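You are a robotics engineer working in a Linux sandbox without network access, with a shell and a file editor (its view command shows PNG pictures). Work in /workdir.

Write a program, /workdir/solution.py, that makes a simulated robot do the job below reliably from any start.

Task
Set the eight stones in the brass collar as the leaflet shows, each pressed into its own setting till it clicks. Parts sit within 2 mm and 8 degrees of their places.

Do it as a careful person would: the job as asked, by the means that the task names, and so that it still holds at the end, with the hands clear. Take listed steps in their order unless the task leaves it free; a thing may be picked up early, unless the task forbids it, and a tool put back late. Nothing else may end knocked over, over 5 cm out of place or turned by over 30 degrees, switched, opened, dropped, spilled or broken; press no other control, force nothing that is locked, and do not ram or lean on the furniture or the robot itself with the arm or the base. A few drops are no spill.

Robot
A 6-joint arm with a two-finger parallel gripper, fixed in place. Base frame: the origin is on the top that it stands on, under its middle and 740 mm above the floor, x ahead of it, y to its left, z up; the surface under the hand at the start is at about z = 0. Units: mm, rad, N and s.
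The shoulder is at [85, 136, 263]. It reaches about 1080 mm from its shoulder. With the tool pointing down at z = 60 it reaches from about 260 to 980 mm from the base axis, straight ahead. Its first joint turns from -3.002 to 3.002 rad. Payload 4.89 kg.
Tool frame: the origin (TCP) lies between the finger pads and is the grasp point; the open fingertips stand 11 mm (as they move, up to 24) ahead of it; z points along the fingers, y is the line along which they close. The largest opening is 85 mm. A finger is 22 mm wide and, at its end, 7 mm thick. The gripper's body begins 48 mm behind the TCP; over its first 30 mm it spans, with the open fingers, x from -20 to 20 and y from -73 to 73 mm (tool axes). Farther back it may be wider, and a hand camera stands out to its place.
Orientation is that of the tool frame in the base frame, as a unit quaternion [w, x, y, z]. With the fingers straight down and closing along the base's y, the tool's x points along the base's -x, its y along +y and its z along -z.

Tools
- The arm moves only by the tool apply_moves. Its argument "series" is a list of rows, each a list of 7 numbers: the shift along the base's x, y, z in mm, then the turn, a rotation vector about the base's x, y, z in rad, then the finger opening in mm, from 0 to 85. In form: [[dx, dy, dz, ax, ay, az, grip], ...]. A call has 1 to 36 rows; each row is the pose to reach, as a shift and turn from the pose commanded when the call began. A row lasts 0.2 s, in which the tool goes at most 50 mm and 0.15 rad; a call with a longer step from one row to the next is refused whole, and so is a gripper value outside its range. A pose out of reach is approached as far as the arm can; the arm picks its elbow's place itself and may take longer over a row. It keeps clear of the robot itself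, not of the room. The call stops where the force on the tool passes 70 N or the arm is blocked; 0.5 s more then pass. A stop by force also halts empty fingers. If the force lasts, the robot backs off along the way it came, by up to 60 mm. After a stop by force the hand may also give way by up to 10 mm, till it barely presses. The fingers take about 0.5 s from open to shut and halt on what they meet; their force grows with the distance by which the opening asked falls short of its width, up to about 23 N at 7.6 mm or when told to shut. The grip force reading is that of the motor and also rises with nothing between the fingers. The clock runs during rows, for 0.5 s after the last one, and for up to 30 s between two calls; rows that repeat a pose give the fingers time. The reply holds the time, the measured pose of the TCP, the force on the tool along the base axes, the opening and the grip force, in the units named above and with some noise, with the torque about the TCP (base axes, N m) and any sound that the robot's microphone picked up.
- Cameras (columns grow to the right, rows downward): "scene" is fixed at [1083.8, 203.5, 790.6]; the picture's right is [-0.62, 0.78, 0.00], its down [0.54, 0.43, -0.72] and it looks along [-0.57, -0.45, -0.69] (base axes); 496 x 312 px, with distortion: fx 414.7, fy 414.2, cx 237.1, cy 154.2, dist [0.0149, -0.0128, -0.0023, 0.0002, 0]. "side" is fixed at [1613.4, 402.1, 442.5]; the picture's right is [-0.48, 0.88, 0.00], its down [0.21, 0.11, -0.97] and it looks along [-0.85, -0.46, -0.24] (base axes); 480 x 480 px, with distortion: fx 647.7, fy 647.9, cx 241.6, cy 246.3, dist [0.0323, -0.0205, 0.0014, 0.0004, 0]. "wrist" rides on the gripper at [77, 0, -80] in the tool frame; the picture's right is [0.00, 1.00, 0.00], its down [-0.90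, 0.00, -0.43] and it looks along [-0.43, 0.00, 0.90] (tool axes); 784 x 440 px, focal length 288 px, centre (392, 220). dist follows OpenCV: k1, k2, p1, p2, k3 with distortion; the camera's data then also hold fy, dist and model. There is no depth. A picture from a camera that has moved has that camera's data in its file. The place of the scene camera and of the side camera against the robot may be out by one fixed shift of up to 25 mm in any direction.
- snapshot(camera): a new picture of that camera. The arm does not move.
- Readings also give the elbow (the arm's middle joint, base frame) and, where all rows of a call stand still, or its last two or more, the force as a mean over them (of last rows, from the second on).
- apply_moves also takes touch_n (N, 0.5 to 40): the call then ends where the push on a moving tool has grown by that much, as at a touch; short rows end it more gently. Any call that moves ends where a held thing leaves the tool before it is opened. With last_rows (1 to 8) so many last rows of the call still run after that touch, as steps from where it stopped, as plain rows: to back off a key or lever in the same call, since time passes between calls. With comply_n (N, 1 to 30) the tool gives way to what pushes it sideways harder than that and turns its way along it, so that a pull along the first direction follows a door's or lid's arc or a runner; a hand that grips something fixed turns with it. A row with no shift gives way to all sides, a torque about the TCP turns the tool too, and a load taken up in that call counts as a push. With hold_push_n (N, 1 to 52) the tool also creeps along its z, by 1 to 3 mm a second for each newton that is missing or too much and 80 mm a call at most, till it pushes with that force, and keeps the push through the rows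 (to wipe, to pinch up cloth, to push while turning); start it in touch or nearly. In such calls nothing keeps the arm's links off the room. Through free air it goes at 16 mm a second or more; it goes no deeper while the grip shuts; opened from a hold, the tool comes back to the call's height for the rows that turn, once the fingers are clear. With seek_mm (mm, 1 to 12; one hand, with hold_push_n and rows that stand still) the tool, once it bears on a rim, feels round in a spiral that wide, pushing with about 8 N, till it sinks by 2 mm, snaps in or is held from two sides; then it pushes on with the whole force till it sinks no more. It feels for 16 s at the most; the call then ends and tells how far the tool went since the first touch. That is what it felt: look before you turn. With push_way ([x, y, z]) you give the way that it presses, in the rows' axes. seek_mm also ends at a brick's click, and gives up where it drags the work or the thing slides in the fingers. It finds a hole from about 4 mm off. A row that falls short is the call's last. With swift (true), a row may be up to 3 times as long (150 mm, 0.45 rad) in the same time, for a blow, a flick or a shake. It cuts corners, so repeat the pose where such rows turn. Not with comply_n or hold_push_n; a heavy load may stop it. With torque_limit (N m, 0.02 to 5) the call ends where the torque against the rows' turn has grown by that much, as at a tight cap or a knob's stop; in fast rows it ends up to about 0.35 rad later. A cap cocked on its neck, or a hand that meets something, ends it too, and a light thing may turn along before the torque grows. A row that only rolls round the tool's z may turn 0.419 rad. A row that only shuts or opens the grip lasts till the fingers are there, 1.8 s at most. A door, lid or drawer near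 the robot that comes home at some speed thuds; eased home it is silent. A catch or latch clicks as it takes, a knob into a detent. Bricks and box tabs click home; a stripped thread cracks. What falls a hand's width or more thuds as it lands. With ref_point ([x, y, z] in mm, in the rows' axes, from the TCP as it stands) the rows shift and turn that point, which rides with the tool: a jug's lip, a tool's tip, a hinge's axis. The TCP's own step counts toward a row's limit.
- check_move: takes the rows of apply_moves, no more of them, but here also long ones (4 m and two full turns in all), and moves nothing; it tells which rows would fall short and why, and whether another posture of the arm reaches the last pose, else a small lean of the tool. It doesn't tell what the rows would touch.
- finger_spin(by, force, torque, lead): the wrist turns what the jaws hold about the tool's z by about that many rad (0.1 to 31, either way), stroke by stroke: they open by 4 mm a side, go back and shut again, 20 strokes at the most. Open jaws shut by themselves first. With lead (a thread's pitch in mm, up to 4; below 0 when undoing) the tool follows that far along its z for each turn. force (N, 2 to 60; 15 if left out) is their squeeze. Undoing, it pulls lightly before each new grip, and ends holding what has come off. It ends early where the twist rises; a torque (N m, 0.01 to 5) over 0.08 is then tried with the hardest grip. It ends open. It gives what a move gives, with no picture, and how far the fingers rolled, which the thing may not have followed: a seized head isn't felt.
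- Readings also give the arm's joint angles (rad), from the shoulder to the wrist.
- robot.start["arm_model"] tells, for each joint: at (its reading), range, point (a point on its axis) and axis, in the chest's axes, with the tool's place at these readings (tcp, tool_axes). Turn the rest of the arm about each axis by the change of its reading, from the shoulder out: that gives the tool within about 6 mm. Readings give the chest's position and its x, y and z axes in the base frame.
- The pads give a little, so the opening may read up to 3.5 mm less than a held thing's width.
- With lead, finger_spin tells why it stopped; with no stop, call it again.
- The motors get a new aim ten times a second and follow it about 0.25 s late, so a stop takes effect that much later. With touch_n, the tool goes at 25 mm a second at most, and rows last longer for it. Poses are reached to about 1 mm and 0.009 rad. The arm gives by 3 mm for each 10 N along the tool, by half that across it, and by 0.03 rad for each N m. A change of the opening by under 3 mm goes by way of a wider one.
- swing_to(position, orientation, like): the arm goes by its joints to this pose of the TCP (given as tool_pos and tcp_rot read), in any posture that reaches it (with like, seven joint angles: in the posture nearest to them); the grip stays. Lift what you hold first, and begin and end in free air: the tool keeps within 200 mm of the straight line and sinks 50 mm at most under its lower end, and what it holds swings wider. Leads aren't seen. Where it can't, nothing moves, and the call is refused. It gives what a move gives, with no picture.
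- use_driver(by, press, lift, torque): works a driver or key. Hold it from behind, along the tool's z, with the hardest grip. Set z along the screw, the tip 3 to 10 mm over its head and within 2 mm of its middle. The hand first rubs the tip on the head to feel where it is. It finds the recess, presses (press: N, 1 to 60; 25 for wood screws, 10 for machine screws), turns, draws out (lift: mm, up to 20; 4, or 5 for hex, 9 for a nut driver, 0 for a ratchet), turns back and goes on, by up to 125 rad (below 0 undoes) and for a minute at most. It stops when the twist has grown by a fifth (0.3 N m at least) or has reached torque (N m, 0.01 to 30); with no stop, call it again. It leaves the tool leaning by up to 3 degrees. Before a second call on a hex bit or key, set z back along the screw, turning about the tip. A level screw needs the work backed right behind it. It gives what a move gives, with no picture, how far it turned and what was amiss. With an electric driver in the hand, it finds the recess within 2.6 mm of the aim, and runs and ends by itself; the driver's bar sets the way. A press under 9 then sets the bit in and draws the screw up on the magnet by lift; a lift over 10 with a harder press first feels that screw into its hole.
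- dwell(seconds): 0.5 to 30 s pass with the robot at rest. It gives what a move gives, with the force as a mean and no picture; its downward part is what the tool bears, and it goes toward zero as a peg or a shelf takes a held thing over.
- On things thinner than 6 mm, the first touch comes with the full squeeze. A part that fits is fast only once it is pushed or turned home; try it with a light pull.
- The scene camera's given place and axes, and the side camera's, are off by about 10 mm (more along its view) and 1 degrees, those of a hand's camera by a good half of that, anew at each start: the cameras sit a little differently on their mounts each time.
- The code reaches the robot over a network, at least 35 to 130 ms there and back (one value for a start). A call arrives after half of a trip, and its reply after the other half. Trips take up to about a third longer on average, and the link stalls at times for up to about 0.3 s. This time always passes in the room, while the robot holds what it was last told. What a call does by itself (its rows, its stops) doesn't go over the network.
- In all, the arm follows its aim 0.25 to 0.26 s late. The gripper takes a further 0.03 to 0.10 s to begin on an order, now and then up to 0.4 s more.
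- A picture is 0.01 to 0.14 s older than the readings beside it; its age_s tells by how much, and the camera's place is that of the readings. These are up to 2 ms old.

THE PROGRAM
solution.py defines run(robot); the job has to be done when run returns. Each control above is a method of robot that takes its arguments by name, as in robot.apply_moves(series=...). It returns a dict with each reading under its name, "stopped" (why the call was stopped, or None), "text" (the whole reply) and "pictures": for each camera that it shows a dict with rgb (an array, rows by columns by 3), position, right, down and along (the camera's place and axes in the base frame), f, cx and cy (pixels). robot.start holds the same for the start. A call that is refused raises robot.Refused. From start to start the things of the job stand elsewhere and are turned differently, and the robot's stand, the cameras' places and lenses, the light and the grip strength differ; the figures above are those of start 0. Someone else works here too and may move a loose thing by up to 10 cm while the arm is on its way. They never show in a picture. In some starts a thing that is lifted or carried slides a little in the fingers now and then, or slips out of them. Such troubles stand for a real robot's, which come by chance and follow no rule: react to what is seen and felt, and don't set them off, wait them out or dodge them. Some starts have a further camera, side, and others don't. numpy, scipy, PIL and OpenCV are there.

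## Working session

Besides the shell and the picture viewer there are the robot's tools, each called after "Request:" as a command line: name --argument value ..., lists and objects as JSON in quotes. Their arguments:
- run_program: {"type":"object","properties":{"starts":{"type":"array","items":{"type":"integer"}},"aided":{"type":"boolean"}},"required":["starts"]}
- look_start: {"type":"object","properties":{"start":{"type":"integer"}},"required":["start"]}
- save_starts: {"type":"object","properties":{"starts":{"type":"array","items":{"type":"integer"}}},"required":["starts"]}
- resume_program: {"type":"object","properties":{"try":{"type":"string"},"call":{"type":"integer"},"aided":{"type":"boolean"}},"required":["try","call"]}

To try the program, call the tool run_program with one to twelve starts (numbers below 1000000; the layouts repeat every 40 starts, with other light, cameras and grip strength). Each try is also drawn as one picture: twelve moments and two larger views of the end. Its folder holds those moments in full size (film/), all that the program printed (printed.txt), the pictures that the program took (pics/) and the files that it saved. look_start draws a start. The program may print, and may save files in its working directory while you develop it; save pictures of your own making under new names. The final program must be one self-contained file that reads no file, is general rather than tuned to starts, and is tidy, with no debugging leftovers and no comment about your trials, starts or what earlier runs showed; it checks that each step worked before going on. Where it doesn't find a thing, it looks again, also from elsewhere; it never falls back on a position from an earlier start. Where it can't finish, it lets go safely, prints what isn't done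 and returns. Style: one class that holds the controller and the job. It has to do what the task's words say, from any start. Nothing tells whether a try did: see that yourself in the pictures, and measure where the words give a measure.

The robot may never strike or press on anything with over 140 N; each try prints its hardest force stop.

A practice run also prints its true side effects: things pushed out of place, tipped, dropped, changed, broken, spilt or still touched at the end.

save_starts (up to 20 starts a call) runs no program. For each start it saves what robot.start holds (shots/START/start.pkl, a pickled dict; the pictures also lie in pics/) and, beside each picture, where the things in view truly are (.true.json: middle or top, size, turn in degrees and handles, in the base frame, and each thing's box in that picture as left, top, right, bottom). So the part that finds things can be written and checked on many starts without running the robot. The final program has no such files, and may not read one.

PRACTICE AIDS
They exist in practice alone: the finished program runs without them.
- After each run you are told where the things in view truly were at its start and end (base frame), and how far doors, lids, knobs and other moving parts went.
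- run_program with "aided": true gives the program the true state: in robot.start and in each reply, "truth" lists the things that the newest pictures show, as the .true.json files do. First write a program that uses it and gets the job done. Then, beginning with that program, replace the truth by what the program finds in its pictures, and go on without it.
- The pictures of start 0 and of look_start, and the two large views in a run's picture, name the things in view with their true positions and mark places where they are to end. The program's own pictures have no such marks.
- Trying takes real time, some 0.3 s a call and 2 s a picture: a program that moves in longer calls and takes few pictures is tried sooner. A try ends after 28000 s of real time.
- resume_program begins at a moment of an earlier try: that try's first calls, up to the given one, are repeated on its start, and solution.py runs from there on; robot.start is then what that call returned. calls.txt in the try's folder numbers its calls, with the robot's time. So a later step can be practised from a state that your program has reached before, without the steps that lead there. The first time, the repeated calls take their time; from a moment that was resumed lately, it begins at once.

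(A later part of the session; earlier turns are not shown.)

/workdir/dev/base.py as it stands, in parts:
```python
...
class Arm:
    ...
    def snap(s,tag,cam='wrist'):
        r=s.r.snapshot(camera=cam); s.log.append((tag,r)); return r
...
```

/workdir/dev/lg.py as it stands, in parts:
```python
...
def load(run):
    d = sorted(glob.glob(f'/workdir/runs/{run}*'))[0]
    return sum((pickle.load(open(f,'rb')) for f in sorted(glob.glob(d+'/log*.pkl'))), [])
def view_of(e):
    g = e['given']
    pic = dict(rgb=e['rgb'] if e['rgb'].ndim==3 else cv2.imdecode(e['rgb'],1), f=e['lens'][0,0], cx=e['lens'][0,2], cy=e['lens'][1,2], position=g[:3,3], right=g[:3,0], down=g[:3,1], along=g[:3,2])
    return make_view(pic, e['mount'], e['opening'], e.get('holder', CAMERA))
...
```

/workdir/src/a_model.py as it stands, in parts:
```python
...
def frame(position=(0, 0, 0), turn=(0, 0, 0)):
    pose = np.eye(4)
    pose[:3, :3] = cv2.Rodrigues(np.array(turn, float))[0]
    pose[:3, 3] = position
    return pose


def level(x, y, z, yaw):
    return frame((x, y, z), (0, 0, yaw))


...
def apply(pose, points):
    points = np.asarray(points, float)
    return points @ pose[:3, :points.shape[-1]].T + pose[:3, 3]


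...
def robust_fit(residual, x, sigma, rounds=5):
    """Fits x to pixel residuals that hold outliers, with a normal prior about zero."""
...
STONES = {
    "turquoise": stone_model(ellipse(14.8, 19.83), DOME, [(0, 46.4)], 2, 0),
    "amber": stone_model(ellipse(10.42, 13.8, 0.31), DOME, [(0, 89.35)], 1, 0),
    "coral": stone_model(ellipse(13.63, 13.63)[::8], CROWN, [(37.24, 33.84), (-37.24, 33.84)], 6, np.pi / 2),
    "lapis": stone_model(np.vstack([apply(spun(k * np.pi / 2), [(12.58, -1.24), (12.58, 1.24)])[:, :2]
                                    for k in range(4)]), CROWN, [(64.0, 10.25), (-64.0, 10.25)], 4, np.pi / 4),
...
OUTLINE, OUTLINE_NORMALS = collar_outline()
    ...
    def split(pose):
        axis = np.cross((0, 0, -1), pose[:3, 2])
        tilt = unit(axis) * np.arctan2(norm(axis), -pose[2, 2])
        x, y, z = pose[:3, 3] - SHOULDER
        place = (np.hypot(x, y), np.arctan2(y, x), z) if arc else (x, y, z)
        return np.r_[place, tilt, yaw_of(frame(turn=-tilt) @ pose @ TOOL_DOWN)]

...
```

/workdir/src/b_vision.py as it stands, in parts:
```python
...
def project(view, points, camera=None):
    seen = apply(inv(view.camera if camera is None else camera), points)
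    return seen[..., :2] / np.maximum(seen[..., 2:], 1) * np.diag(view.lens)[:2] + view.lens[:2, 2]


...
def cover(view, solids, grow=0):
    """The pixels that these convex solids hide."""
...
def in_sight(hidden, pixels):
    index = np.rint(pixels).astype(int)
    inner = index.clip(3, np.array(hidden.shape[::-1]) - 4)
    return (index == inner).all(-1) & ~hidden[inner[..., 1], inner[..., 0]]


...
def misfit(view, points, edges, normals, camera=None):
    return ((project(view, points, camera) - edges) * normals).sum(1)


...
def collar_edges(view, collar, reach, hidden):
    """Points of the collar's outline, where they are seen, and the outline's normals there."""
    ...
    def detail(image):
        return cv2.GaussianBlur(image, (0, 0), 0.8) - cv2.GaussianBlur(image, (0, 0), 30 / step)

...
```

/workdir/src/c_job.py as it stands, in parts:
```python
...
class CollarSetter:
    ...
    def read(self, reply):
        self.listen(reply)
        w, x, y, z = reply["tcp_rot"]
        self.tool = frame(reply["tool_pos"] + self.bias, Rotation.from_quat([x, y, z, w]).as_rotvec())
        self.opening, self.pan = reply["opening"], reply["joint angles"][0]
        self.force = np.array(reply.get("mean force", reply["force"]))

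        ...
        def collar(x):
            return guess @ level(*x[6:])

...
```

```bash
cd /workdir; python3 - <<'EOF'
import glob,re,numpy as np
np.set_printoptions(suppress=True,precision=1,linewidth=200)
num=r'(-?[\d.]+)'
pat=re.compile(r'steer off \[\s*'+num+r'\s+'+num+r'\s+'+num+r'\s*\] aim \[\s*'+num+r'\s+'+num+r'\s+'+num+r'\s*\] F \[\s*'+num+r'\s+'+num+r'\s+'+num)
n=0; pre=[]
for f in sorted(glob.glob('runs/0[23]*/detail.txt')+glob.glob('runs/04*/detail.txt')):
    L=open(f).read().split('\n')
    for i,l in enumerate(L):
        if 'PRESS' in l:
            j=i-1; st=[]; snap=[]
            while j>0 and ('steer' in L[j] or 'heard' in L[j]):
                m=pat.search(L[j])
                if m: st.append((float(m[3]),float(m[9])))
                if 'heard' in L[j] and 'None' not in L[j]: snap.append(L[j].split()[2])
                j-=1
            print(f.split('/')[1],l.split()[2:],snap,st[::-1][-4:]); n+=1
        if 'heard snap' in l:
            m=pat.search(L[i-1]); m2=pat.search(L[i+1])
            if m and m2: pre.append((float(m[3]),float(m[9]),float(m2[3]),float(m2[9])))
            elif not m2: print('   OTHER',f.split('/')[1],L[i-1][:90],'|',L[i+1][:60])
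        if 'pop' in l: print('   POP',f.split('/')[1],l[:100])
pre=np.array(pre); print(n,len(pre)); print(np.percentile(pre,[0,1,10,50,90,99,100],axis=0))
EOF
```

```text
021_start16 ['lapis', '->', 'True'] ['snap'] [(1.73, 0.1), (1.73, 0.6), (-0.27, 0.0), (-0.47, 2.8)]
021_start16 ['jade', '->', 'True'] ['snap'] [(2.91, 0.1), (0.71, 1.0), (-0.19, -1.3), (-0.19, 3.8)]
021_start18 ['coral', '->', 'True'] ['snap'] [(2.4, 0.5), (1.2, -0.1), (0.5, 1.2), (-0.6, 0.2)]
021_start37 ['lapis', '->', 'True'] ['snap'] [(1.16, 0.0), (0.66, 1.0), (-0.34, 0.0), (-0.34, 3.4)]
   POP 021_start37    t=305.5 heard pop stop  z 44.8 F [-0.1, 0.4, 0.9] op 29.6
021_start37 ['lapis', '->', 'True'] ['snap'] [(2.02, -0.6), (1.02, 0.0), (0.32, -0.2)]
021_start37 ['jade', '->', 'True'] ['snap'] [(1.55, -0.8), (0.55, 0.0), (-0.05, 2.1)]
   POP 021_start39    t=125.6 heard pop stop  z 44.8 F [-0.4, 0.4, 1.0] op 31.1
021_start39 ['amber', '->', 'True'] ['snap'] [(1.12, 0.6), (0.52, 0.1)]
021_start39 ['coral', '->', 'True'] ['snap'] [(0.99, 0.2), (0.09, -0.5), (-0.51, 1.4)]
021_start4 ['coral', '->', 'True'] ['snap'] [(2.56, 0.2), (1.36, 0.9), (0.76, 0.1), (-0.44, 1.4)]
021_start85 ['coral', '->', 'True'] ['snap'] [(2.05, -0.3), (1.25, 0.1), (0.25, -0.4), (-0.35, 1.2)]
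   POP 021_start85    t=815.2 heard pop stop  z 43.7 F [0.5, 0.0, -0.5] op 27.4
021_start85 ['jade', '->', 'True'] ['snap'] [(2.07, 0.2), (1.17, -0.1), (0.17, -0.4), (-0.13, 2.1)]
027_start18 ['jade', '->', 'True'] ['snap'] [(2.51, 0.1), (1.31, 0.5), (1.41, -0.5), (-0.19, -0.7)]
027_start47 ['coral', '->', 'True'] ['snap'] [(2.54, 0.0), (0.94, 0.2), (-0.16, 0.1), (-0.66, 2.1)]
027_start47 ['jade', '->', 'True'] ['snap'] [(1.21, 0.5), (1.51, 0.8), (0.01, -0.9), (-0.49, 1.9)]
028_start11 ['coral', '->', 'True'] ['snap'] [(1.52, 0.0), (-0.08, 0.1)]
028_start11 ['jade', '->', 'True'] ['snap'] [(2.14, -0.8), (0.94, -0.3), (0.24, -0.7)]
028_start125 ['amber', '->', 'True'] ['snap'] [(1.21, 0.2), (0.31, 0.6), (-0.69, -0.1)]
028_start125 ['coral', '->', 'True'] ['snap'] [(1.67, 0.1), (0.57, 0.3), (0.67, -0.6), (-0.63, 1.1)]
028_start125 ['coral', '->', 'True'] ['snap'] [(1.16, -0.1), (0.36, 0.9), (0.56, -0.4), (-0.64, 1.0)]
028_start125 ['lapis', '->', 'True'] ['snap'] [(0.38, 0.1), (-0.52, -0.3), (-0.72, 1.2)]
028_start15 ['coral', '->', 'True'] ['snap'] [(1.32, -0.6), (0.82, -0.4), (-0.28, 0.6), (-0.48, 1.7)]
028_start15 ['lapis', '->', 'True'] ['snap'] [(2.87, -0.5), (1.77, -0.3), (0.97, 1.5), (-0.03, 2.6)]
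028_start15 ['jade', '->', 'True'] ['snap'] [(1.99, -0.1), (1.09, 0.3), (-0.21, 0.1)]
   POP 028_start17    t=141.4 heard pop stop  z 44.8 F [-0.2, 0.3, -0.2] op 33.4
028_start17 ['coral', '->', 'True'] ['snap'] [(0.98, -0.5), (0.08, 0.2)]
028_start17 ['coral', '->', 'True'] ['snap'] [(1.3, 0.2), (-0.3, -0.4), (-0.3, -0.8), (-0.3, 4.3)]
028_start17 ['jade', '->', 'True'] ['snap'] [(0.89, -0.3), (0.19, 0.2), (0.19, -0.6), (-0.21, 2.8)]
028_start19 ['coral', '->', 'True'] ['snap'] [(0.74, 0.0), (-0.36, 0.0)]
028_start19 ['lapis', '->', 'True'] ['snap'] [(0.45, -0.9), (-0.35, 0.2), (-0.25, -0.1), (-0.15, 5.7)]
028_start19 ['jade', '->', 'True'] ['snap'] [(2.62, 0.2), (1.02, 0.9), (0.82, 2.3), (-0.08, 3.3)]
028_start20 ['lapis', '->', 'True'] ['snap'] [(3.0, -0.1), (1.6, 0.2), (0.8, 0.2), (-0.1, 0.5)]
028_start3 ['amber', '->', 'True'] ['snap'] [(1.66, -0.2), (0.66, 0.5), (0.16, 1.4), (-1.04, 0.1)]
028_start3 ['jade', '->', 'True'] ['snap'] [(2.43, 0.2), (1.33, -0.9), (-0.17, -0.5), (-0.77, 2.2)]
   POP 028_start58    t=141.3 heard pop stop  z 44.4 F [0.1, -0.7, 0.6] op 31.6
028_start58 ['amber', '->', 'True'] ['snap'] [(1.64, -0.2), (0.44, -0.1), (0.64, 0.4), (-0.26, 2.1)]
028_start58 ['lapis', '->', 'True'] ['snap'] [(1.3, -0.1), (0.5, 1.0), (-0.6, 0.8)]
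028_start58 ['jade', '->', 'True'] ['snap'] [(2.5, 0.1), (1.0, -0.4), (-0.0, 0.9), (-0.4, 0.9)]
   POP 028_start6    t=140.4 heard pop stop  z 44.3 F [-0.1, -0.3, -0.1] op 34.0
028_start6 ['coral', '->', 'True'] ['snap'] [(1.83, 1.0), (0.83, 0.2), (-0.07, 0.5)]
028_start8 ['amber', '->', 'True'] ['snap'] [(2.41, 1.1), (1.21, -0.2), (0.91, 2.6), (-0.39, 1.1)]
028_start8 ['lapis', '->', 'True'] ['snap'] [(1.93, -0.8), (0.63, 0.3), (-0.37, -0.4), (-0.47, 7.3)]
028_start8 ['jade', '->', 'True'] ['snap'] [(1.77, 0.1), (0.77, -0.1), (-0.03, -0.4), (-0.43, 0.6)]
028_start8 ['jade', '->', 'True'] ['snap'] [(1.73, 0.2), (0.73, 0.1), (0.03, 0.2)]
028_start9 ['coral', '->', 'True'] ['snap'] [(1.46, 0.1), (0.76, -0.3), (-0.34, 0.0), (-0.54, 2.3)]
028_start9 ['jade', '->', 'True'] ['snap'] [(2.23, 0.6), (1.23, 0.3), (0.03, -0.1), (-0.47, 0.6)]
029_start14 ['amber', '->', 'True'] ['snap'] [(1.79, -0.7), (0.69, 0.6), (0.39, 1.6), (-0.51, 0.2)]
029_start14 ['coral', '->', 'True'] ['snap'] [(1.28, -0.5), (0.38, 0.6), (-1.02, 0.6), (-1.12, 2.4)]
029_start14 ['lapis', '->', 'True'] ['snap'] [(2.07, 0.6), (1.07, 0.2), (-0.93, 0.1)]
029_start14 ['jade', '->', 'True'] ['snap'] [(1.06, -0.6), (0.26, -0.6), (-0.44, 0.3)]
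029_start14 ['jade', '->', 'True'] ['snap'] [(2.63, -0.4), (0.93, 0.9), (-0.07, 0.3), (-0.57, 1.4)]
029_start21 ['amber', '->', 'True'] ['snap'] [(1.19, 0.3), (0.09, -0.3), (-0.51, 2.1)]
029_start21 ['coral', '->', 'True'] ['snap'] [(1.56, 0.7), (0.56, 1.3), (-0.14, 0.5)]
029_start21 ['lapis', '->', 'True'] ['snap'] [(2.71, 0.2), (1.71, 0.0), (-0.09, -0.4), (-0.09, 1.9)]
029_start21 ['jade', '->', 'True'] ['snap'] [(2.17, 0.1), (1.07, 0.4), (-0.03, 1.3)]
029_start22 ['coral', '->', 'True'] ['snap'] [(2.47, 0.5), (1.27, -0.3), (0.27, 0.3)]
029_start22 ['coral', '->', 'True'] ['snap'] [(2.04, -0.4), (2.14, 0.2), (0.74, -0.3), (0.24, 0.2)]
029_start22 ['lapis', '->', 'True'] ['snap'] [(2.11, 0.4), (1.11, 0.0), (0.01, -0.6)]
029_start22 ['jade', '->', 'True'] ['snap'] [(2.32, 0.6), (1.32, -0.8), (0.92, 0.9), (-0.28, 1.6)]
029_start23 ['turquoise', '->', 'True'] ['snap'] [(2.22, -0.6), (1.02, -0.1), (-0.08, 0.2), (-0.78, 1.4)]
029_start23 ['amber', '->', 'True'] ['snap'] [(1.41, -0.6), (0.21, -0.1), (-0.69, 0.5), (-0.89, 1.2)]
029_start23 ['coral', '->', 'True'] ['snap'] [(1.53, 0.1), (0.73, 1.0), (-0.57, 0.0), (-0.97, 2.2)]
029_start23 ['jade', '->', 'True'] ['snap'] [(1.97, 0.8), (0.87, -0.4), (0.17, 1.1), (-0.83, 0.3)]
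029_start24 ['coral', '->', 'True'] ['snap'] [(1.48, 0.9), (0.28, 0.1), (-0.62, 0.5), (-0.52, 3.4)]
029_start24 ['lapis', '->', 'True'] ['snap'] [(2.74, -0.2), (1.74, -0.6), (0.54, 0.0), (-0.26, 0.9)]
029_start24 ['jade', '->', 'True'] ['snap'] [(1.43, 0.5), (0.93, 1.0), (-0.07, -0.2)]
029_start25 ['lapis', '->', 'True'] ['snap'] [(1.36, 0.2), (0.06, -0.5), (-0.64, 0.6)]
029_start25 ['jade', '->', 'True'] ['snap'] [(1.62, 0.2), (0.72, 0.2), (-0.28, 0.2)]
029_start26 ['amber', '->', 'True'] ['snap'] [(2.52, -0.4), (1.02, 0.6), (0.02, 0.0), (-0.58, 1.0)]
029_start26 ['coral', '->', 'True'] ['snap'] [(1.11, 0.1), (1.21, 0.9), (-0.39, 0.3), (-0.39, 2.8)]
029_start26 ['coral', '->', 'True'] ['snap'] [(3.03, -0.8), (1.83, -0.9), (0.73, 0.0), (0.33, 0.3)]
029_start26 ['lapis', '->', 'True'] ['snap'] [(1.93, 1.0), (0.73, 1.1), (-0.17, -0.7), (-0.37, 2.2)]
029_start26 ['jade', '->', 'True'] ['snap'] [(1.35, 0.3), (0.45, 0.2), (-0.55, 0.7)]
029_start27 ['lapis', '->', 'True'] ['snap'] [(1.79, 0.6), (1.89, -0.4), (0.09, 0.1), (-0.41, 1.5)]
029_start32 ['amber', '->', 'True'] ['snap'] [(1.13, -1.0), (1.23, -0.9), (0.33, 1.6), (-0.47, 2.1)]
029_start32 ['coral', '->', 'True'] ['snap'] [(2.15, -1.1), (1.05, -0.7), (-0.15, 0.4), (-0.35, 1.9)]
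029_start33 ['turquoise', '->', 'True'] ['snap'] [(1.58, -0.1), (0.48, -0.7), (-0.42, 0.7)]
029_start33 ['amber', '->', 'True'] ['snap'] [(1.74, -0.3), (1.74, -0.5), (-0.56, -0.7), (-0.56, 2.9)]
029_start33 ['coral', '->', 'True'] ['snap'] [(2.22, -0.2), (0.92, -0.6), (-0.08, 0.1), (-0.48, 1.1)]
029_start33 ['jade', '->', 'True'] ['snap'] [(1.81, 0.3), (0.81, 0.3), (-0.19, 0.1), (-0.69, 1.6)]
029_start33 ['jade', '->', 'True'] ['snap'] [(2.87, 0.3), (1.17, -0.1), (0.57, 1.7), (-0.33, 1.1)]
029_start34 ['jade', '->', 'True'] ['snap'] [(2.91, -0.3), (1.41, 0.1), (0.31, 0.2), (-0.79, 0.7)]
029_start35 ['lapis', '->', 'True'] ['snap'] [(2.01, 0.0), (0.21, 0.4), (-0.79, -0.1), (-0.89, 1.8)]
030_start236 ['jade', '->', 'True'] ['snap'] [(2.64, 0.2), (1.54, 0.6), (0.54, 0.8), (-0.46, -0.5)]
030_start238 ['turquoise', '->', 'True'] ['snap'] [(2.94, 0.1), (1.94, -0.9), (1.14, -0.3), (-0.16, 0.7)]
030_start238 ['coral', '->', 'True'] ['snap'] [(2.69, 0.0), (1.69, -0.5), (0.49, -0.1), (-0.71, 2.0)]
030_start241 ['turquoise', '->', 'True'] ['snap'] [(0.74, 0.0), (0.84, 0.2), (-0.06, 3.7)]
030_start242 ['turquoise', '->', 'True'] ['snap'] [(0.64, 0.1), (-0.96, 0.1), (-1.06, 0.9), (-1.06, 2.3)]
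030_start242 ['amber', '->', 'True'] ['snap'] [(1.66, -0.3), (0.86, -0.1), (-0.44, -0.4)]
030_start242 ['coral', '->', 'True'] ['snap'] [(1.97, 0.0), (0.77, 0.8), (-0.33, 0.4), (-0.83, 2.8)]
030_start242 ['jade', '->', 'True'] ['snap'] [(0.8, 0.9), (-0.3, -0.2), (-0.2, -0.3), (-0.5, 1.8)]
030_start245 ['coral', '->', 'True'] ['snap'] [(1.07, -0.3), (0.17, -0.4), (-0.53, 1.7)]
030_start245 ['jade', '->', 'True'] ['snap'] [(1.9, -0.2), (0.6, 0.1), (0.1, 1.5), (-0.8, 3.8)]
030_start245 ['jade', '->', 'True'] ['snap'] [(0.4, 0.0), (-0.7, 0.4), (-0.6, 0.0), (-0.8, 7.1)]
030_start250 ['amber', '->', 'True'] ['snap'] [(0.78, -0.6), (0.88, 0.0), (-0.62, 1.0), (-0.52, 2.9)]
030_start250 ['coral', '->', 'True'] ['snap'] [(1.45, 0.6), (0.35, -0.2), (-0.45, -0.1), (-0.45, 2.6)]
030_start250 ['jade', '->', 'True'] ['snap'] [(1.69, 0.1), (0.69, -0.1), (-0.61, 0.5)]
030_start268 ['turquoise', '->', 'True'] ['snap'] [(2.26, -0.3), (0.96, -0.2), (0.16, 1.2), (-0.84, 0.6)]
030_start269 ['coral', '->', 'True'] ['snap'] [(1.78, -0.5), (0.78, 0.1), (-0.12, -0.7)]
030_start269 ['lapis', '->', 'True'] ['snap'] [(2.22, -0.6), (1.02, -0.3), (-0.08, 0.1)]
030_start270 ['amber', '->', 'True'] ['snap'] [(0.97, 0.3), (-0.03, 0.3), (-0.43, 2.6)]
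030_start270 ['coral', '->', 'True'] ['snap'] [(1.06, -0.1), (0.46, -0.1), (-0.54, 0.9), (-0.44, 2.7)]
030_start270 ['coral', '->', 'True'] ['snap'] [(1.22, 0.3), (1.22, 0.2), (0.02, -0.1), (-0.28, 2.2)]
030_start270 ['lapis', '->', 'True'] ['snap'] [(1.88, 0.0), (0.58, 0.9), (-0.32, -0.5), (-0.52, 3.4)]
030_start270 ['jade', '->', 'True'] ['snap'] [(2.11, 0.0), (1.11, -0.1), (0.11, -0.5)]
   POP 030_start271    t=93.2 heard pop stop  z 44.2 F [-0.2, 0.8, -0.2] op 39.2
030_start271 ['turquoise', '->', 'True'] ['snap'] [(2.16, -0.2), (0.96, -0.6), (0.16, -0.2), (-0.14, 2.0)]
030_start271 ['lapis', '->', 'True'] ['snap'] [(1.22, 0.2), (0.32, -0.2)]
   POP 032_start252    t=153.4 heard pop stop  z 46.5 F [-0.5, -0.3, -1.0] op 31.4
032_start252 ['amber', '->', 'True'] ['snap'] [(-1.22, 0.2), (-1.92, -0.3), (-2.82, 0.3), (-3.02, 6.3)]
032_start269 ['lapis', '->', 'True'] ['snap'] [(1.75, 0.4), (0.85, 0.0), (-0.45, 0.2), (-0.35, 3.5)]
   POP 032_start269    t=420.8 heard pop stop  z 44.9 F [-0.6, 0.0, -0.2] op 23.8
032_start269 ['jade', '->', 'True'] ['snap'] [(2.91, 0.2), (1.71, -0.4), (0.21, 0.6), (-0.29, 1.3)]
032_start300 ['lapis', '->', 'True'] ['snap'] [(1.36, 0.0), (0.56, 0.5), (-0.74, 0.1), (-0.74, 2.7)]
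032_start300 ['jade', '->', 'True'] ['snap'] [(1.92, 0.3), (0.92, -0.6), (0.32, 0.0), (-0.88, 1.6)]
032_start304 ['turquoise', '->', 'True'] ['snap'] [(-0.5, -0.2), (-0.8, 2.3)]
032_start304 ['amber', '->', 'True'] ['snap'] [(1.0, -0.6), (1.1, 0.4), (-0.1, -0.1), (-0.6, 3.9)]
032_start304 ['coral', '->', 'True'] ['snap'] [(2.27, 0.3), (1.27, -0.6), (0.07, 0.8), (-0.53, 3.0)]
032_start304 ['coral', '->', 'True'] ['snap'] [(2.09, 0.0), (1.19, -0.6), (0.69, 1.1), (-0.51, 0.6)]
032_start304 ['jade', '->', 'True'] ['snap'] [(1.06, 0.2), (-0.34, -0.6), (-0.94, 0.8)]
032_start307 ['lapis', '->', 'True'] ['snap'] [(0.87, -0.2), (0.57, -0.5), (-0.53, 2.0), (-0.43, 4.1)]
   POP 032_start307    t=337.0 heard pop stop  z 44.9 F [0.5, 1.4, -0.2] op 23.7
032_start307 ['jade', '->', 'True'] ['snap'] [(3.31, -0.1), (1.61, 0.1), (-0.09, 0.0), (-0.29, 3.6)]
032_start307 ['jade', '->', 'True'] ['snap'] [(1.41, -0.7), (0.21, -0.3), (-0.19, 0.3)]
032_start317 ['coral', '->', 'True'] ['snap'] [(1.78, -0.3), (0.58, 0.9), (-1.02, -0.5), (-0.92, 2.3)]
032_start317 ['lapis', '->', 'True'] ['snap'] [(0.67, -0.3), (-0.43, -0.2), (-0.33, -0.4), (-0.33, 2.5)]
032_start317 ['jade', '->', 'True'] ['snap'] [(0.92, 0.2), (1.02, -0.4), (0.92, -0.1), (-0.38, 1.1)]
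   OTHER 032_start318         steer off [ 0.08 -0.31 -0.61] aim [ 0.33  0.67 -2.42] F [-0.7  0.5  6.2] |         grip 39.6 -> 39.7 z 43.8 F [-0.12 -0.16  0.24]
032_start318 ['turquoise', '->', 'False'] [] [(-1.12, 3.5), (-1.12, 5.7), (-1.12, 8.0), (-1.12, 12.3)]
   POP 032_start318    t=147.2 heard pop stop  z 56.2 F [0.2, 0.6, 0.1] op 29.9
   POP 032_start318    t=207.4 heard pop stop  z 43.5 F [-0.4, 0.1, -0.2] op 31.5
032_start318 ['amber', '->', 'True'] ['snap'] [(1.46, 0.6), (0.46, -0.2), (-0.54, -0.4), (-0.74, 2.5)]
032_start318 ['coral', '->', 'True'] ['snap'] [(1.49, 0.1), (0.49, -0.7), (-0.61, 0.6)]
032_start318 ['coral', '->', 'True'] ['snap'] [(1.96, -1.2), (0.96, -0.2), (0.46, 0.6), (-0.74, 2.0)]
032_start318 ['lapis', '->', 'True'] ['snap'] [(1.39, 0.0), (0.69, 0.3), (-0.41, 0.2)]
032_start318 ['jade', '->', 'True'] ['snap'] [(1.27, 0.2), (0.57, 0.2), (-0.53, 0.2)]
032_start318 ['jade', '->', 'True'] ['snap'] [(1.68, -0.4), (0.78, -0.5), (0.18, 1.5), (-0.92, -0.5)]
032_start319 ['turquoise', '->', 'True'] ['snap'] [(1.1, 0.4), (0.5, 0.2), (-0.5, 1.1)]
032_start319 ['coral', '->', 'True'] ['snap'] [(2.19, -0.5), (0.59, 0.4), (-0.41, -1.0)]
032_start319 ['lapis', '->', 'True'] ['snap'] [(2.0, -0.3), (1.1, -0.3), (0.6, 0.5), (-0.5, 0.1)]
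   POP 032_start324    t=129.1 heard pop stop  z 44.6 F [0.5, -0.4, 0.1] op 31.5
032_start324 ['amber', '->', 'True'] ['snap'] [(2.25, -0.2), (0.85, 1.3), (-0.05, 0.9), (-0.75, 1.6)]
032_start324 ['lapis', '->', 'True'] ['snap'] [(1.21, 0.2), (0.21, 0.1), (0.31, 0.1), (0.11, 4.9)]
032_start324 ['lapis', '->', 'True'] ['snap'] [(2.27, -0.8), (1.07, -0.6), (1.17, 0.1), (-0.43, -0.2)]
032_start324 ['jade', '->', 'True'] ['snap'] [(2.15, 0.3), (0.95, 0.5), (0.05, 0.7), (-0.05, 3.1)]
032_start327 ['coral', '->', 'True'] ['snap'] [(2.06, 0.2), (0.96, -0.3), (0.16, 0.3)]
032_start327 ['coral', '->', 'True'] ['snap'] [(1.98, 0.2), (1.08, -0.3), (0.58, -0.6)]
032_start327 ['lapis', '->', 'True'] ['snap'] [(1.88, 1.0), (0.88, 0.0), (-0.42, -0.2)]
032_start338 ['jade', '->', 'True'] ['snap'] [(1.6, 0.5), (1.0, 1.0), (0.1, 1.3), (-0.2, 0.9)]
032_start338 ['jade', '->', 'True'] ['snap'] [(1.49, 0.9), (0.49, 0.0), (-0.01, -0.7)]
032_start357 ['coral', '->', 'True'] ['snap'] [(1.48, -1.1), (0.88, 1.1), (-0.22, 0.8)]
032_start357 ['jade', '->', 'True'] ['snap'] [(2.24, 0.3), (0.84, -0.3), (0.34, 1.5), (-0.86, 0.6)]
033_start24 ['amber', '->', 'True'] ['snap'] [(1.66, 0.4), (0.46, 0.3), (0.56, -0.3), (-0.54, 1.7)]
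033_start24 ['coral', '->', 'True'] ['snap'] [(1.36, 0.0), (0.56, 0.5), (-0.54, 0.3)]
033_start24 ['jade', '->', 'True'] ['snap'] [(1.16, 0.7), (0.26, 0.8), (-0.44, 0.6), (-0.64, 3.1)]
033_start327 ['coral', '->', 'True'] ['snap'] [(1.52, 0.4), (0.62, -0.4), (-0.48, 0.1), (-0.78, 1.8)]
033_start327 ['coral', '->', 'True'] ['snap'] [(1.38, 0.2), (0.28, -0.5), (-0.62, -0.2), (-1.12, 4.1)]
   POP 033_start327    t=220.9 heard pop stop  z 44.6 F [-0.5, 0.4, -0.4] op 29.9
033_start327 ['lapis', '->', 'True'] ['snap'] [(1.6, 0.8), (0.8, -0.4), (-0.4, 0.4), (-0.8, 3.3)]
033_start401 ['turquoise', '->', 'True'] ['snap'] [(1.7, 0.5), (0.8, 0.0), (-0.3, 0.2)]
033_start401 ['amber', '->', 'True'] ['snap'] [(-0.32, 2.3)]
033_start401 ['coral', '->', 'True'] ['snap'] [(0.09, -0.2), (-0.21, 2.1)]
033_start401 ['lapis', '->', 'True'] ['snap'] [(1.72, -0.7), (-0.08, 0.7), (-0.08, 4.1)]
033_start401 ['jade', '->', 'True'] ['snap'] [(1.44, -1.1), (1.64, -0.8), (0.84, 0.7), (-0.36, -0.1)]
033_start401 ['jade', '->', 'True'] ['snap'] [(1.95, -0.1), (0.95, -0.9), (-0.05, 0.7), (-0.25, 2.1)]
033_start403 ['coral', '->', 'True'] ['snap'] [(1.54, -0.3), (0.74, -0.2), (-0.36, 0.0), (-0.36, 2.1)]
033_start403 ['lapis', '->', 'True'] ['snap'] [(1.42, 0.3), (0.72, 0.6), (-0.18, 0.4)]
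033_start403 ['jade', '->', 'True'] ['snap'] [(1.31, -0.3), (0.61, 0.2), (0.71, -0.3), (-0.59, 0.0)]
033_start403 ['jade', '->', 'True'] ['snap'] [(1.81, -0.2), (0.71, 0.3), (0.11, 0.4)]
033_start406 ['turquoise', '->', 'True'] ['snap'] [(1.98, 0.3), (1.08, -1.2), (0.18, 0.2), (-0.92, 3.2)]
033_start406 ['amber', '->', 'True'] ['snap'] [(1.67, -0.3), (0.87, -0.7), (-0.13, 1.0), (-1.43, -0.9)]
033_start406 ['coral', '->', 'True'] ['snap'] [(1.39, 0.1), (0.29, 0.0), (-0.71, 0.4), (-1.01, 3.2)]
033_start406 ['coral', '->', 'True'] ['snap'] [(1.97, 0.5), (1.17, -0.4), (-0.23, 0.0), (-0.93, 0.5)]
033_start406 ['jade', '->', 'True'] ['snap'] [(1.27, 0.5), (0.77, 0.1), (-0.33, 0.1)]
033_start406 ['jade', '->', 'True'] ['snap'] [(1.26, -0.7), (0.36, 0.0), (-0.64, -0.9), (-1.24, 8.6)]
033_start408 ['amber', '->', 'True'] ['snap'] [(2.65, 0.5), (1.45, 0.7), (0.05, 1.1), (-0.65, 0.4)]
033_start408 ['lapis', '->', 'True'] ['snap'] [(1.14, -0.3), (-0.06, 0.8), (-0.66, 1.4)]
033_start409 ['turquoise', '->', 'True'] ['snap'] [(1.46, -0.3), (0.56, -0.7), (-0.54, -0.3), (-0.74, 2.8)]
033_start409 ['lapis', '->', 'True'] ['snap'] [(1.96, 0.1), (0.36, -0.4), (-0.54, 0.3)]
033_start409 ['lapis', '->', 'True'] ['snap'] [(1.72, 0.6), (1.32, -0.2), (-0.38, -0.7), (-0.58, 1.9)]
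033_start409 ['jade', '->', 'True'] ['snap'] [(1.65, -0.2), (0.55, -0.1), (-0.35, 0.2), (-1.15, 1.3)]
033_start411 ['turquoise', '->', 'True'] ['snap'] [(2.98, 0.8), (1.78, -1.0), (0.48, 0.4), (-0.52, 0.6)]
033_start411 ['lapis', '->', 'True'] ['snap'] [(2.76, 0.7), (1.56, 0.1), (0.66, -0.5), (-0.34, -0.4)]
033_start415 ['amber', '->', 'True'] ['snap'] [(1.63, 0.1), (0.53, -0.1), (-0.47, -0.1), (-0.47, 2.6)]
033_start415 ['jade', '->', 'True'] ['snap'] [(2.82, 0.4), (1.82, 0.1), (0.92, 0.7), (-0.08, -0.2)]
033_start416 ['coral', '->', 'True'] ['snap'] [(2.61, 0.2), (0.81, -0.3), (-0.29, -0.1), (-0.79, 0.5)]
033_start416 ['jade', '->', 'True'] ['snap'] [(2.22, 0.3), (1.02, -0.8), (0.12, -0.8), (-0.88, 1.2)]
033_start420 ['turquoise', '->', 'True'] ['snap'] [(1.67, 0.2), (0.47, -0.5), (-0.33, 0.3)]
033_start420 ['amber', '->', 'True'] ['snap'] [(1.37, -1.3), (0.47, 0.0), (-0.03, 2.1)]
033_start420 ['coral', '->', 'True'] ['snap'] [(1.6, 0.5), (0.6, 0.1), (-0.2, -0.9), (-0.5, 2.2)]
033_start420 ['lapis', '->', 'True'] ['snap'] [(2.2, 0.1), (1.2, 0.2), (-0.0, -0.3), (-0.4, 2.3)]
033_start420 ['lapis', '->', 'True'] ['snap'] [(1.68, -0.1), (0.88, 0.6), (-0.12, 1.1)]
033_start420 ['jade', '->', 'True'] ['snap'] [(1.92, -0.4), (1.12, 0.7), (0.32, 0.1), (-0.38, 1.9)]
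   POP 033_start422    t=62.4 heard pop stop  z 44.3 F [-0.2, -0.3, -0.4] op 39.9
033_start422 ['turquoise', '->', 'True'] ['snap'] [(2.03, -0.7), (1.03, 0.4), (0.03, -0.1)]
033_start422 ['coral', '->', 'True'] ['snap'] [(2.2, 0.1), (1.3, 0.1), (0.8, 0.8), (0.0, 0.6)]
033_start422 ['lapis', '->', 'True'] ['snap'] [(1.67, 0.1), (0.87, -0.1), (-0.13, 0.7)]
034_start442 ['coral', '->', 'True'] ['snap'] [(1.94, -0.1), (0.84, -0.3), (-0.06, -0.3)]
   POP 034_start442    t=194.4 heard pop stop  z 45.2 F [-0.9, 0.1, 0.7] op 33.8
034_start442 ['coral', '->', 'True'] ['snap'] [(2.3, -0.7), (1.0, -0.4), (0.2, -0.3), (-0.9, 0.6)]
034_start442 ['lapis', '->', 'True'] ['snap'] [(1.88, 0.0), (0.88, 0.3), (-0.22, 0.1), (-0.52, 1.6)]
034_start442 ['lapis', '->', 'True'] ['snap'] [(0.93, -0.7), (-0.07, 0.6)]
034_start442 ['jade', '->', 'True'] ['snap'] [(1.33, 0.0), (0.43, 0.3), (-0.57, -1.1), (-0.67, 1.7)]
034_start445 ['turquoise', '->', 'True'] ['snap'] [(2.72, 0.2), (1.82, 0.0), (0.62, 0.0), (0.02, -0.2)]
034_start445 ['coral', '->', 'True'] ['snap'] [(0.78, 0.4), (-0.52, -0.2), (-0.42, 0.0), (-1.02, 1.3)]
034_start445 ['coral', '->', 'True'] ['snap'] [(0.68, 0.2), (-0.32, -0.1), (-0.42, 0.1), (-0.32, 4.8)]
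034_start445 ['lapis', '->', 'True'] ['snap'] [(1.03, -0.3), (0.03, 0.2), (-0.47, 1.5)]
   POP 034_start445    t=605.2 heard pop stop  z 45.3 F [-0.5, 0.4, 0.1] op 27.4
034_start445 ['jade', '->', 'True'] ['snap'] [(2.31, 0.5), (1.51, -0.2), (0.71, 1.2), (-0.19, -0.8)]
034_start445 ['jade', '->', 'True'] ['snap'] [(3.62, -0.2), (2.12, -1.1), (1.12, 0.2), (0.12, -0.5)]
034_start450 ['turquoise', '->', 'True'] ['snap'] [(1.43, 0.9), (0.63, 0.3), (-0.57, 0.4), (-0.57, 2.5)]
034_start450 ['coral', '->', 'True'] ['snap'] [(2.06, 1.1), (0.96, 0.1), (-0.24, 0.0)]
034_start450 ['coral', '->', 'True'] ['snap'] [(2.1, 0.1), (1.1, -0.1), (-0.1, 0.2), (-0.1, 1.9)]
034_start450 ['lapis', '->', 'True'] ['snap'] [(2.74, 0.0), (0.84, 0.4), (0.04, 0.3), (0.04, 2.9)]
   POP 034_start450    t=315.9 heard pop stop  z 45.5 F [0.0, -0.1, -0.5] op 29.8
034_start450 ['lapis', '->', 'True'] ['snap'] [(1.63, -0.9), (1.03, -0.6), (0.23, 0.1)]
034_start450 ['jade', '->', 'True'] ['snap'] [(1.21, -0.2), (1.31, 0.1), (0.01, 0.6)]
034_start452 ['amber', '->', 'True'] ['snap'] [(2.06, 0.2), (0.26, 0.2), (-0.84, 0.2)]
034_start452 ['coral', '->', 'True'] ['snap'] [(0.79, 0.2), (-0.21, -0.1), (-0.81, 0.9)]
034_start452 ['lapis', '->', 'True'] ['snap'] [(2.09, -0.2), (1.09, -0.3), (0.09, 0.5), (-0.61, 1.0)]
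034_start452 ['lapis', '->', 'True'] ['snap'] [(0.85, -0.1), (0.05, 1.8), (-0.05, 2.7), (-0.75, 2.6)]
034_start453 ['turquoise', '->', 'True'] ['snap'] [(1.57, 0.1), (0.57, 0.0), (-0.43, 0.5), (-0.53, 2.5)]
034_start453 ['amber', '->', 'True'] ['snap'] [(1.69, -0.5), (0.59, -0.2), (-0.31, -0.4)]
034_start453 ['coral', '->', 'True'] ['snap'] [(2.06, -0.4), (1.06, 0.4), (-0.14, 0.0), (-0.54, 1.0)]
034_start453 ['coral', '->', 'True'] ['snap'] [(2.54, -0.3), (1.74, -0.8), (0.64, -0.7), (-0.46, -0.1)]
034_start453 ['jade', '->', 'True'] ['snap'] [(1.94, -0.2), (0.94, 0.1), (0.04, -0.2)]
034_start454 ['coral', '->', 'True'] ['snap'] [(1.58, 0.3), (0.58, -0.3), (0.08, -0.7), (-0.42, 2.8)]
034_start454 ['lapis', '->', 'True'] ['snap'] [(1.8, 0.1), (0.8, -0.9), (-0.4, 0.3), (-0.7, 1.0)]
034_start454 ['jade', '->', 'True'] ['snap'] [(1.84, -0.7), (0.74, 0.7), (-0.36, -0.2), (-0.86, 1.3)]
034_start457 ['lapis', '->', 'True'] ['snap'] [(2.12, 0.1), (1.02, -0.5), (0.02, 0.0), (-0.48, 3.4)]
034_start457 ['jade', '->', 'True'] ['snap'] [(-0.21, 0.4), (-1.31, 2.0)]
034_start458 ['lapis', '->', 'True'] ['snap'] [(1.36, 0.6), (0.46, 0.3), (-0.74, 0.1), (-0.74, 2.7)]
034_start458 ['jade', '->', 'True'] ['snap'] [(1.82, 0.6), (1.02, 0.2), (0.42, 1.1), (-0.58, 3.6)]
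034_start459 ['jade', '->', 'True'] ['snap'] [(1.85, -0.1), (0.85, -0.2), (0.15, 1.4), (-0.65, 0.7)]
034_start459 ['jade', '->', 'True'] ['snap'] [(1.69, 0.7), (0.49, 0.4), (-0.71, 0.1), (-0.61, 3.1)]
034_start461 ['turquoise', '->', 'True'] ['snap'] [(2.33, 0.0), (0.83, -1.4), (0.03, 0.3), (-0.57, 0.1)]
034_start461 ['coral', '->', 'True'] ['snap'] [(1.9, 0.3), (0.1, 0.1), (-0.7, 0.1), (-0.8, 0.8)]
034_start461 ['jade', '->', 'True'] ['snap'] [(2.04, 0.2), (0.94, 0.6), (-0.06, 0.0)]
034_start461 ['jade', '->', 'True'] ['snap'] [(1.55, -0.1), (0.55, -0.5), (-0.65, 0.0), (-0.95, 0.8)]
034_start463 ['turquoise', '->', 'True'] ['snap'] [(1.32, 0.2), (0.42, -0.8), (-0.88, 0.5)]
034_start463 ['amber', '->', 'True'] ['snap'] [(1.01, -0.4), (0.11, 1.4), (-0.79, 0.1)]
034_start463 ['lapis', '->', 'True'] ['snap'] [(1.88, -0.3), (0.98, 0.1), (-0.42, 0.6), (-0.62, 3.5)]
034_start463 ['jade', '->', 'True'] ['snap'] [(1.21, 0.2), (-0.09, 0.1), (-0.99, 0.2), (-0.99, 2.9)]
037_start124 ['turquoise', '->', 'True'] ['snap'] [(1.91, 0.0), (0.91, 0.7), (-0.19, -0.4), (-0.59, 0.1)]
037_start124 ['lapis', '->', 'True'] ['snap'] [(1.84, -0.1), (0.34, 0.1), (0.34, 0.0), (-0.56, 1.3)]
037_start124 ['jade', '->', 'True'] ['snap'] [(2.3, 1.1), (1.3, 0.5), (0.3, -0.1), (-0.4, 0.5)]
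   POP 037_start124    t=412.7 heard pop stop  z 45.3 F [-0.1, -0.2, 0.8] op 27.4
037_start124 ['jade', '->', 'True'] ['snap'] [(2.49, -0.4), (1.59, 0.0), (0.39, 1.6), (-0.51, 0.7)]
037_start16 ['coral', '->', 'True'] ['snap'] [(1.43, 0.3), (0.33, 1.5), (-0.77, 0.5)]
   OTHER 037_start16         grip 29.5 -> 30.0 z 45.3 F [-0.06  0.1   0.2 ] |    t=385.9 PRESS lapis -> True
037_start16 ['lapis', '->', 'True'] ['snap'] []
037_start16 ['jade', '->', 'True'] ['snap'] [(1.95, -0.3), (0.65, 0.4), (-0.25, -0.1)]
037_start16 ['jade', '->', 'True'] ['snap'] [(0.61, -0.4), (-0.39, 0.6)]
037_start37 ['coral', '->', 'True'] ['snap'] [(2.47, -0.7), (1.57, 0.3), (0.57, 0.0), (-0.33, 1.1)]
037_start37 ['lapis', '->', 'True'] ['snap'] [(2.25, 0.7), (1.35, 0.1), (0.05, -0.3), (-0.25, 2.8)]
037_start37 ['jade', '->', 'True'] ['snap'] [(1.81, -0.3), (1.11, 0.6), (0.21, -0.2), (-0.29, 1.0)]
037_start44 ['coral', '->', 'True'] ['snap'] [(1.55, 0.9), (0.45, 0.7), (0.25, 0.2), (-0.35, 3.4)]
037_start444 ['lapis', '->', 'True'] ['snap'] [(0.95, 0.3), (-0.45, 0.3)]
037_start445 ['coral', '->', 'True'] ['snap'] [(0.9, 0.1), (0.1, -0.2)]
037_start445 ['jade', '->', 'True'] ['snap'] [(0.21, 0.1), (-0.19, 2.2)]
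037_start445 ['jade', '->', 'True'] ['snap'] [(2.2, 0.0), (1.4, -1.1), (0.1, 0.2), (-0.4, 2.5)]
037_start454 ['amber', '->', 'True'] ['snap'] [(1.03, -0.7), (-0.17, -0.2), (-0.07, 2.1)]
037_start454 ['coral', '->', 'True'] ['snap'] [(1.08, 0.3), (0.28, 0.0), (-0.32, 1.6)]
037_start454 ['lapis', '->', 'True'] ['snap'] [(1.75, -0.2), (0.65, -0.1), (0.05, -0.3)]
   POP 037_start454    t=389.4 heard pop stop  z 45.2 F [-0.3, 0.6, -0.3] op 27.5
037_start454 ['jade', '->', 'True'] ['snap'] [(2.17, -0.1), (1.07, -0.6), (0.07, 0.4)]
037_start458 ['coral', '->', 'True'] ['snap'] [(1.12, 0.7), (0.22, -0.3), (-0.88, -0.4), (-0.68, 4.7)]
037_start458 ['lapis', '->', 'True'] ['snap'] [(1.42, 0.1), (0.72, -0.5), (-0.38, 0.9)]
037_start458 ['jade', '->', 'True'] ['snap'] [(2.03, 0.5), (1.23, 0.1), (0.43, 1.1), (-0.37, 0.2)]
037_start512 ['coral', '->', 'True'] ['snap'] [(0.61, 0.5), (0.01, 1.2)]
037_start512 ['coral', '->', 'True'] ['snap'] [(3.21, 0.0), (2.31, -0.1), (1.31, 0.5), (0.41, -1.1)]
   POP 037_start512    t=214.4 heard pop stop  z 44.7 F [0.0, 0.9, -0.1] op 29.8
037_start512 ['lapis', '->', 'True'] ['snap'] [(1.52, -0.7), (0.52, -0.2), (0.22, 0.8)]
   POP 037_start512    t=262.7 heard pop stop  z 44.6 F [-0.2, -0.1, 0.2] op 29.6
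037_start512 ['lapis', '->', 'True'] ['snap'] [(0.26, 1.8)]
037_start512 ['jade', '->', 'True'] ['snap'] [(1.53, -0.5), (1.43, -0.5), (0.23, -0.1)]
037_start512 ['jade', '->', 'True'] ['snap'] [(1.64, 0.0), (0.34, -0.3)]
037_start517 ['jade', '->', 'True'] ['snap'] [(1.46, -0.2), (0.36, -0.4), (-0.54, -1.0), (-0.64, 1.5)]
   POP 037_start525    t=174.9 heard pop stop  z 44.7 F [0.0, -0.3, 0.2] op 34.2
037_start525 ['coral', '->', 'True'] ['snap'] [(2.21, -0.5), (1.11, -0.1), (0.11, 0.4), (-0.59, 1.5)]
037_start525 ['coral', '->', 'True'] ['snap'] [(1.61, 1.7), (0.61, 0.5), (0.01, -0.2)]
037_start525 ['lapis', '->', 'True'] ['snap'] [(1.51, -0.3), (0.31, -0.4), (-0.39, 0.7)]
037_start525 ['jade', '->', 'True'] ['snap'] [(2.9, -0.6), (1.8, -0.2), (1.0, -0.3), (-0.4, 0.4)]
037_start84 ['coral', '->', 'True'] ['snap'] [(0.88, -0.7), (0.88, 0.1), (-0.72, 0.0), (-0.62, 2.3)]
038_start18 ['coral', '->', 'True'] ['snap'] [(1.68, 0.3), (0.88, -0.6), (-0.12, 1.0)]
038_start18 ['coral', '->', 'True'] ['snap'] [(2.27, 0.2), (1.17, -0.1), (0.17, -0.1)]
038_start18 ['lapis', '->', 'True'] ['snap'] [(1.55, -0.9), (1.95, -0.1), (-0.15, 0.1)]
   POP 038_start18    t=373.8 heard pop stop  z 45.1 F [-0.1, 0.2, 0.2] op 23.8
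038_start18 ['jade', '->', 'True'] ['snap'] [(0.69, 1.0), (0.69, 0.1), (-0.11, 4.2)]
038_start18 ['jade', '->', 'True'] ['snap'] [(2.16, -0.3), (1.26, 0.2), (0.26, 0.1)]
038_start46 ['coral', '->', 'True'] ['snap'] [(3.16, -0.3), (2.16, -0.1), (1.16, 0.2), (-0.94, 0.8)]
   POP 038_start46    t=238.3 heard pop stop  z 44.6 F [-0.2, 0.5, 0.7] op 30.3
038_start46 ['lapis', '->', 'True'] ['snap'] [(3.04, -0.8), (1.74, -0.2), (0.64, 0.3), (-0.56, 0.8)]
038_start517 ['jade', '->', 'True'] ['snap'] [(0.05, -0.6), (0.25, -0.2), (-0.85, 4.6)]
040_start164 ['turquoise', '->', 'True'] ['snap'] [(3.11, -0.3), (1.71, -0.4), (1.01, 0.5), (0.01, 0.1)]
040_start164 ['coral', '->', 'True'] ['snap'] [(2.33, -0.7), (1.43, 0.3), (0.43, 1.2), (-0.57, 1.7)]
040_start164 ['lapis', '->', 'True'] ['snap'] [(2.36, -0.1), (1.36, -0.2), (0.36, 0.1), (-0.14, 1.0)]
040_start164 ['jade', '->', 'True'] ['snap'] [(3.02, 0.2), (1.92, 1.0), (-0.28, 0.6)]
040_start252 ['turquoise', '->', 'True'] ['snap'] [(1.24, 0.8), (-0.36, 2.9)]
040_start252 ['amber', '->', 'True'] ['snap'] [(1.03, 0.2), (0.73, 0.5), (-0.47, 2.4)]
040_start252 ['coral', '->', 'True'] ['snap'] [(1.47, -0.9), (0.57, -0.2), (-0.43, -0.6)]
040_start252 ['lapis', '->', 'True'] ['snap'] [(2.75, 0.2), (1.15, -0.7), (0.15, -0.3), (-0.45, 0.4)]
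040_start252 ['lapis', '->', 'True'] ['snap'] [(2.08, 0.3), (1.18, -0.2), (-0.02, 0.2), (-0.52, 2.7)]
040_start252 ['jade', '->', 'True'] ['snap'] [(0.58, 0.9), (-0.52, 1.4)]
040_start517 ['amber', '->', 'True'] ['snap'] [(0.85, -0.7), (0.85, -0.2), (0.25, 1.2), (-0.85, 1.6)]
040_start517 ['lapis', '->', 'True'] ['snap'] [(3.02, -0.6), (1.42, -0.3), (0.62, 0.7), (-0.78, 1.7)]
040_start517 ['jade', '->', 'True'] ['snap'] [(2.53, 0.0), (1.23, -0.8), (0.33, 0.8), (-0.37, -0.6)]
040_start517 ['jade', '->', 'True'] ['snap'] [(1.84, -0.5), (1.14, -0.1), (0.34, -0.2), (-0.56, 0.2)]
283 794
[[-2.8 -1.4 -3.  -3.5]
 [-0.8 -1.  -1.1 -2.2]
 [-0.1 -0.5 -0.7 -1.2]
 [ 0.9  0.3 -0.2  0.3]
 [ 1.8  1.5  0.5  3.1]
 [ 3.2  2.6  2.   5.7]
 [ 4.7  3.2  2.8  9.5]]
```

```bash
cd /workdir; sed -n 207,232p runs/049_start1077/calls.txt | tr '\n' ';'; cat > dev/q1.py <<'EOF'
"""share of the collar's outline that fits, in the views taken before an insertion"""
exec(open('/workdir/dev/lg.py').read())
import json
def share(view, collar, solids):
    hidden = view.hand | cover(view, solids, 3); x=np.zeros(4)
    for reach in (5,3,2):
        points, edges, normals = collar_edges(view, collar @ level(*x), reach, hidden)
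        if not len(points): return 0,0
        x = robust_fit(lambda x: misfit(view, apply(collar @ level(*x), points), edges, normals), x, (1.5,1.5,0.01,0.015))
    c=collar@level(*x)
    n=in_sight(hidden, project(view, apply(c, OUTLINE))).sum()
    return (np.abs(misfit(view, apply(c, points), edges, normals))<1).sum()/max(n,1), n
places=[(k,p) for k,s in STONES.items() for p in s.places]
good=[];bad=[]
for d in sorted(glob.glob('runs/03[478]_*')+glob.glob('runs/040_*')):
    try: L=load(d.split('/')[1])
    except Exception: continue
    for i,e in enumerate(L):
        if e['caller'].startswith('insert') and e['held']:
            v=view_of(e); sol=[apply(e['collar']@frame((*p,0)),STONES[k].solid) for (k,p),dn in zip(places,e['done']) if dn]+[apply(v.tool@e['held'][1],STONES[e['held'][0]].solid)]
            good.append((*share(v,e['collar'],sol),d,i))
            if i%3==0: bad.append(share(v,e['collar']@level(*np.random.uniform(8,30,2)*np.random.choice([-1,1],2),0,np.random.uniform(-.5,.5)),sol)[0])
good.sort(); print(len(good),[(round(g[0],2),int(g[1]),g[2][5:],g[3]) for g in good[:6]], np.percentile([g[0] for g in good],[1,10,50]).round(2), min(g[1] for g in good))
print(len(bad), np.percentile(bad,[50,90,99,100]).round(2))
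EOF
timeout 560 python3 dev/q1.py
```

```text
207 194.6 s snapshot;208 196.8 s check_move;209 200.3 s apply_moves;210 201.1 s apply_moves;211 201.2 s snapshot;212 203.3 s check_move;213 204.6 s apply_moves;214 206.0 s apply_moves;215 207.4 s apply_moves;216 208.8 s apply_moves;217 209.9 s apply_moves;218 210.2 s check_move;219 211.0 s apply_moves;220 212.6 s apply_moves;221 213.4 s apply_moves;222 214.9 s apply_moves;223 216.3 s apply_moves;224 217.4 s apply_moves;225 217.5 s check_move;226 218.5 s apply_moves;227 219.3 s apply_moves;228 219.4 s snapshot;229 219.6 s check_move;230 220.8 s apply_moves;231 221.6 s apply_moves;232 221.7 s snapshot;238 [(np.float64(0.9), 337, '034_start445', 13), (np.float64(0.91), 257, '037_start454', 32), (np.float64(0.91), 220, '037_start445', 28), (np.float64(0.91), 305, '040_start517', 17), (np.float64(0.91), 262, '038_start164', 131), (np.float64(0.91), 196, '037_start454', 28)] [0.91 0.94 0.96] 43
67 [0.06 0.1  0.14 0.16]
```

```bash
cd /workdir; cat > solution.py <<'EOF'
import numpy as np
def run(robot):
    s = robot.start
    print({k: s.get(k) for k in ("t", "heard", "tool_pos", "force", "opening", "stopped")})
    g = max(s["opening"] - 12, 0)
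    for dz in (0, 1, 1, 1, 1, 1, 1, -2, -2, -2):
        r = robot.apply_moves(series=[[0, 0, dz, 0, 0, 0, g]])
        d = robot.dwell(seconds=2)
        print(dz, d["tool_pos"][2], d.get("mean force"), d["force"], d["torque"], r.get("heard"), d.get("heard"), r["stopped"])
    r = robot.apply_moves(series=[[0, 0, 0, 0, 0, 0, 33]] * 3)
    r = robot.apply_moves(series=[[0, 0, 6, 0, 0, 0, 33]])
    print(r.get("heard"), [robot.dwell(seconds=2).get("mean force") for _ in range(3)])
EOF
```

```text
(no output)
```

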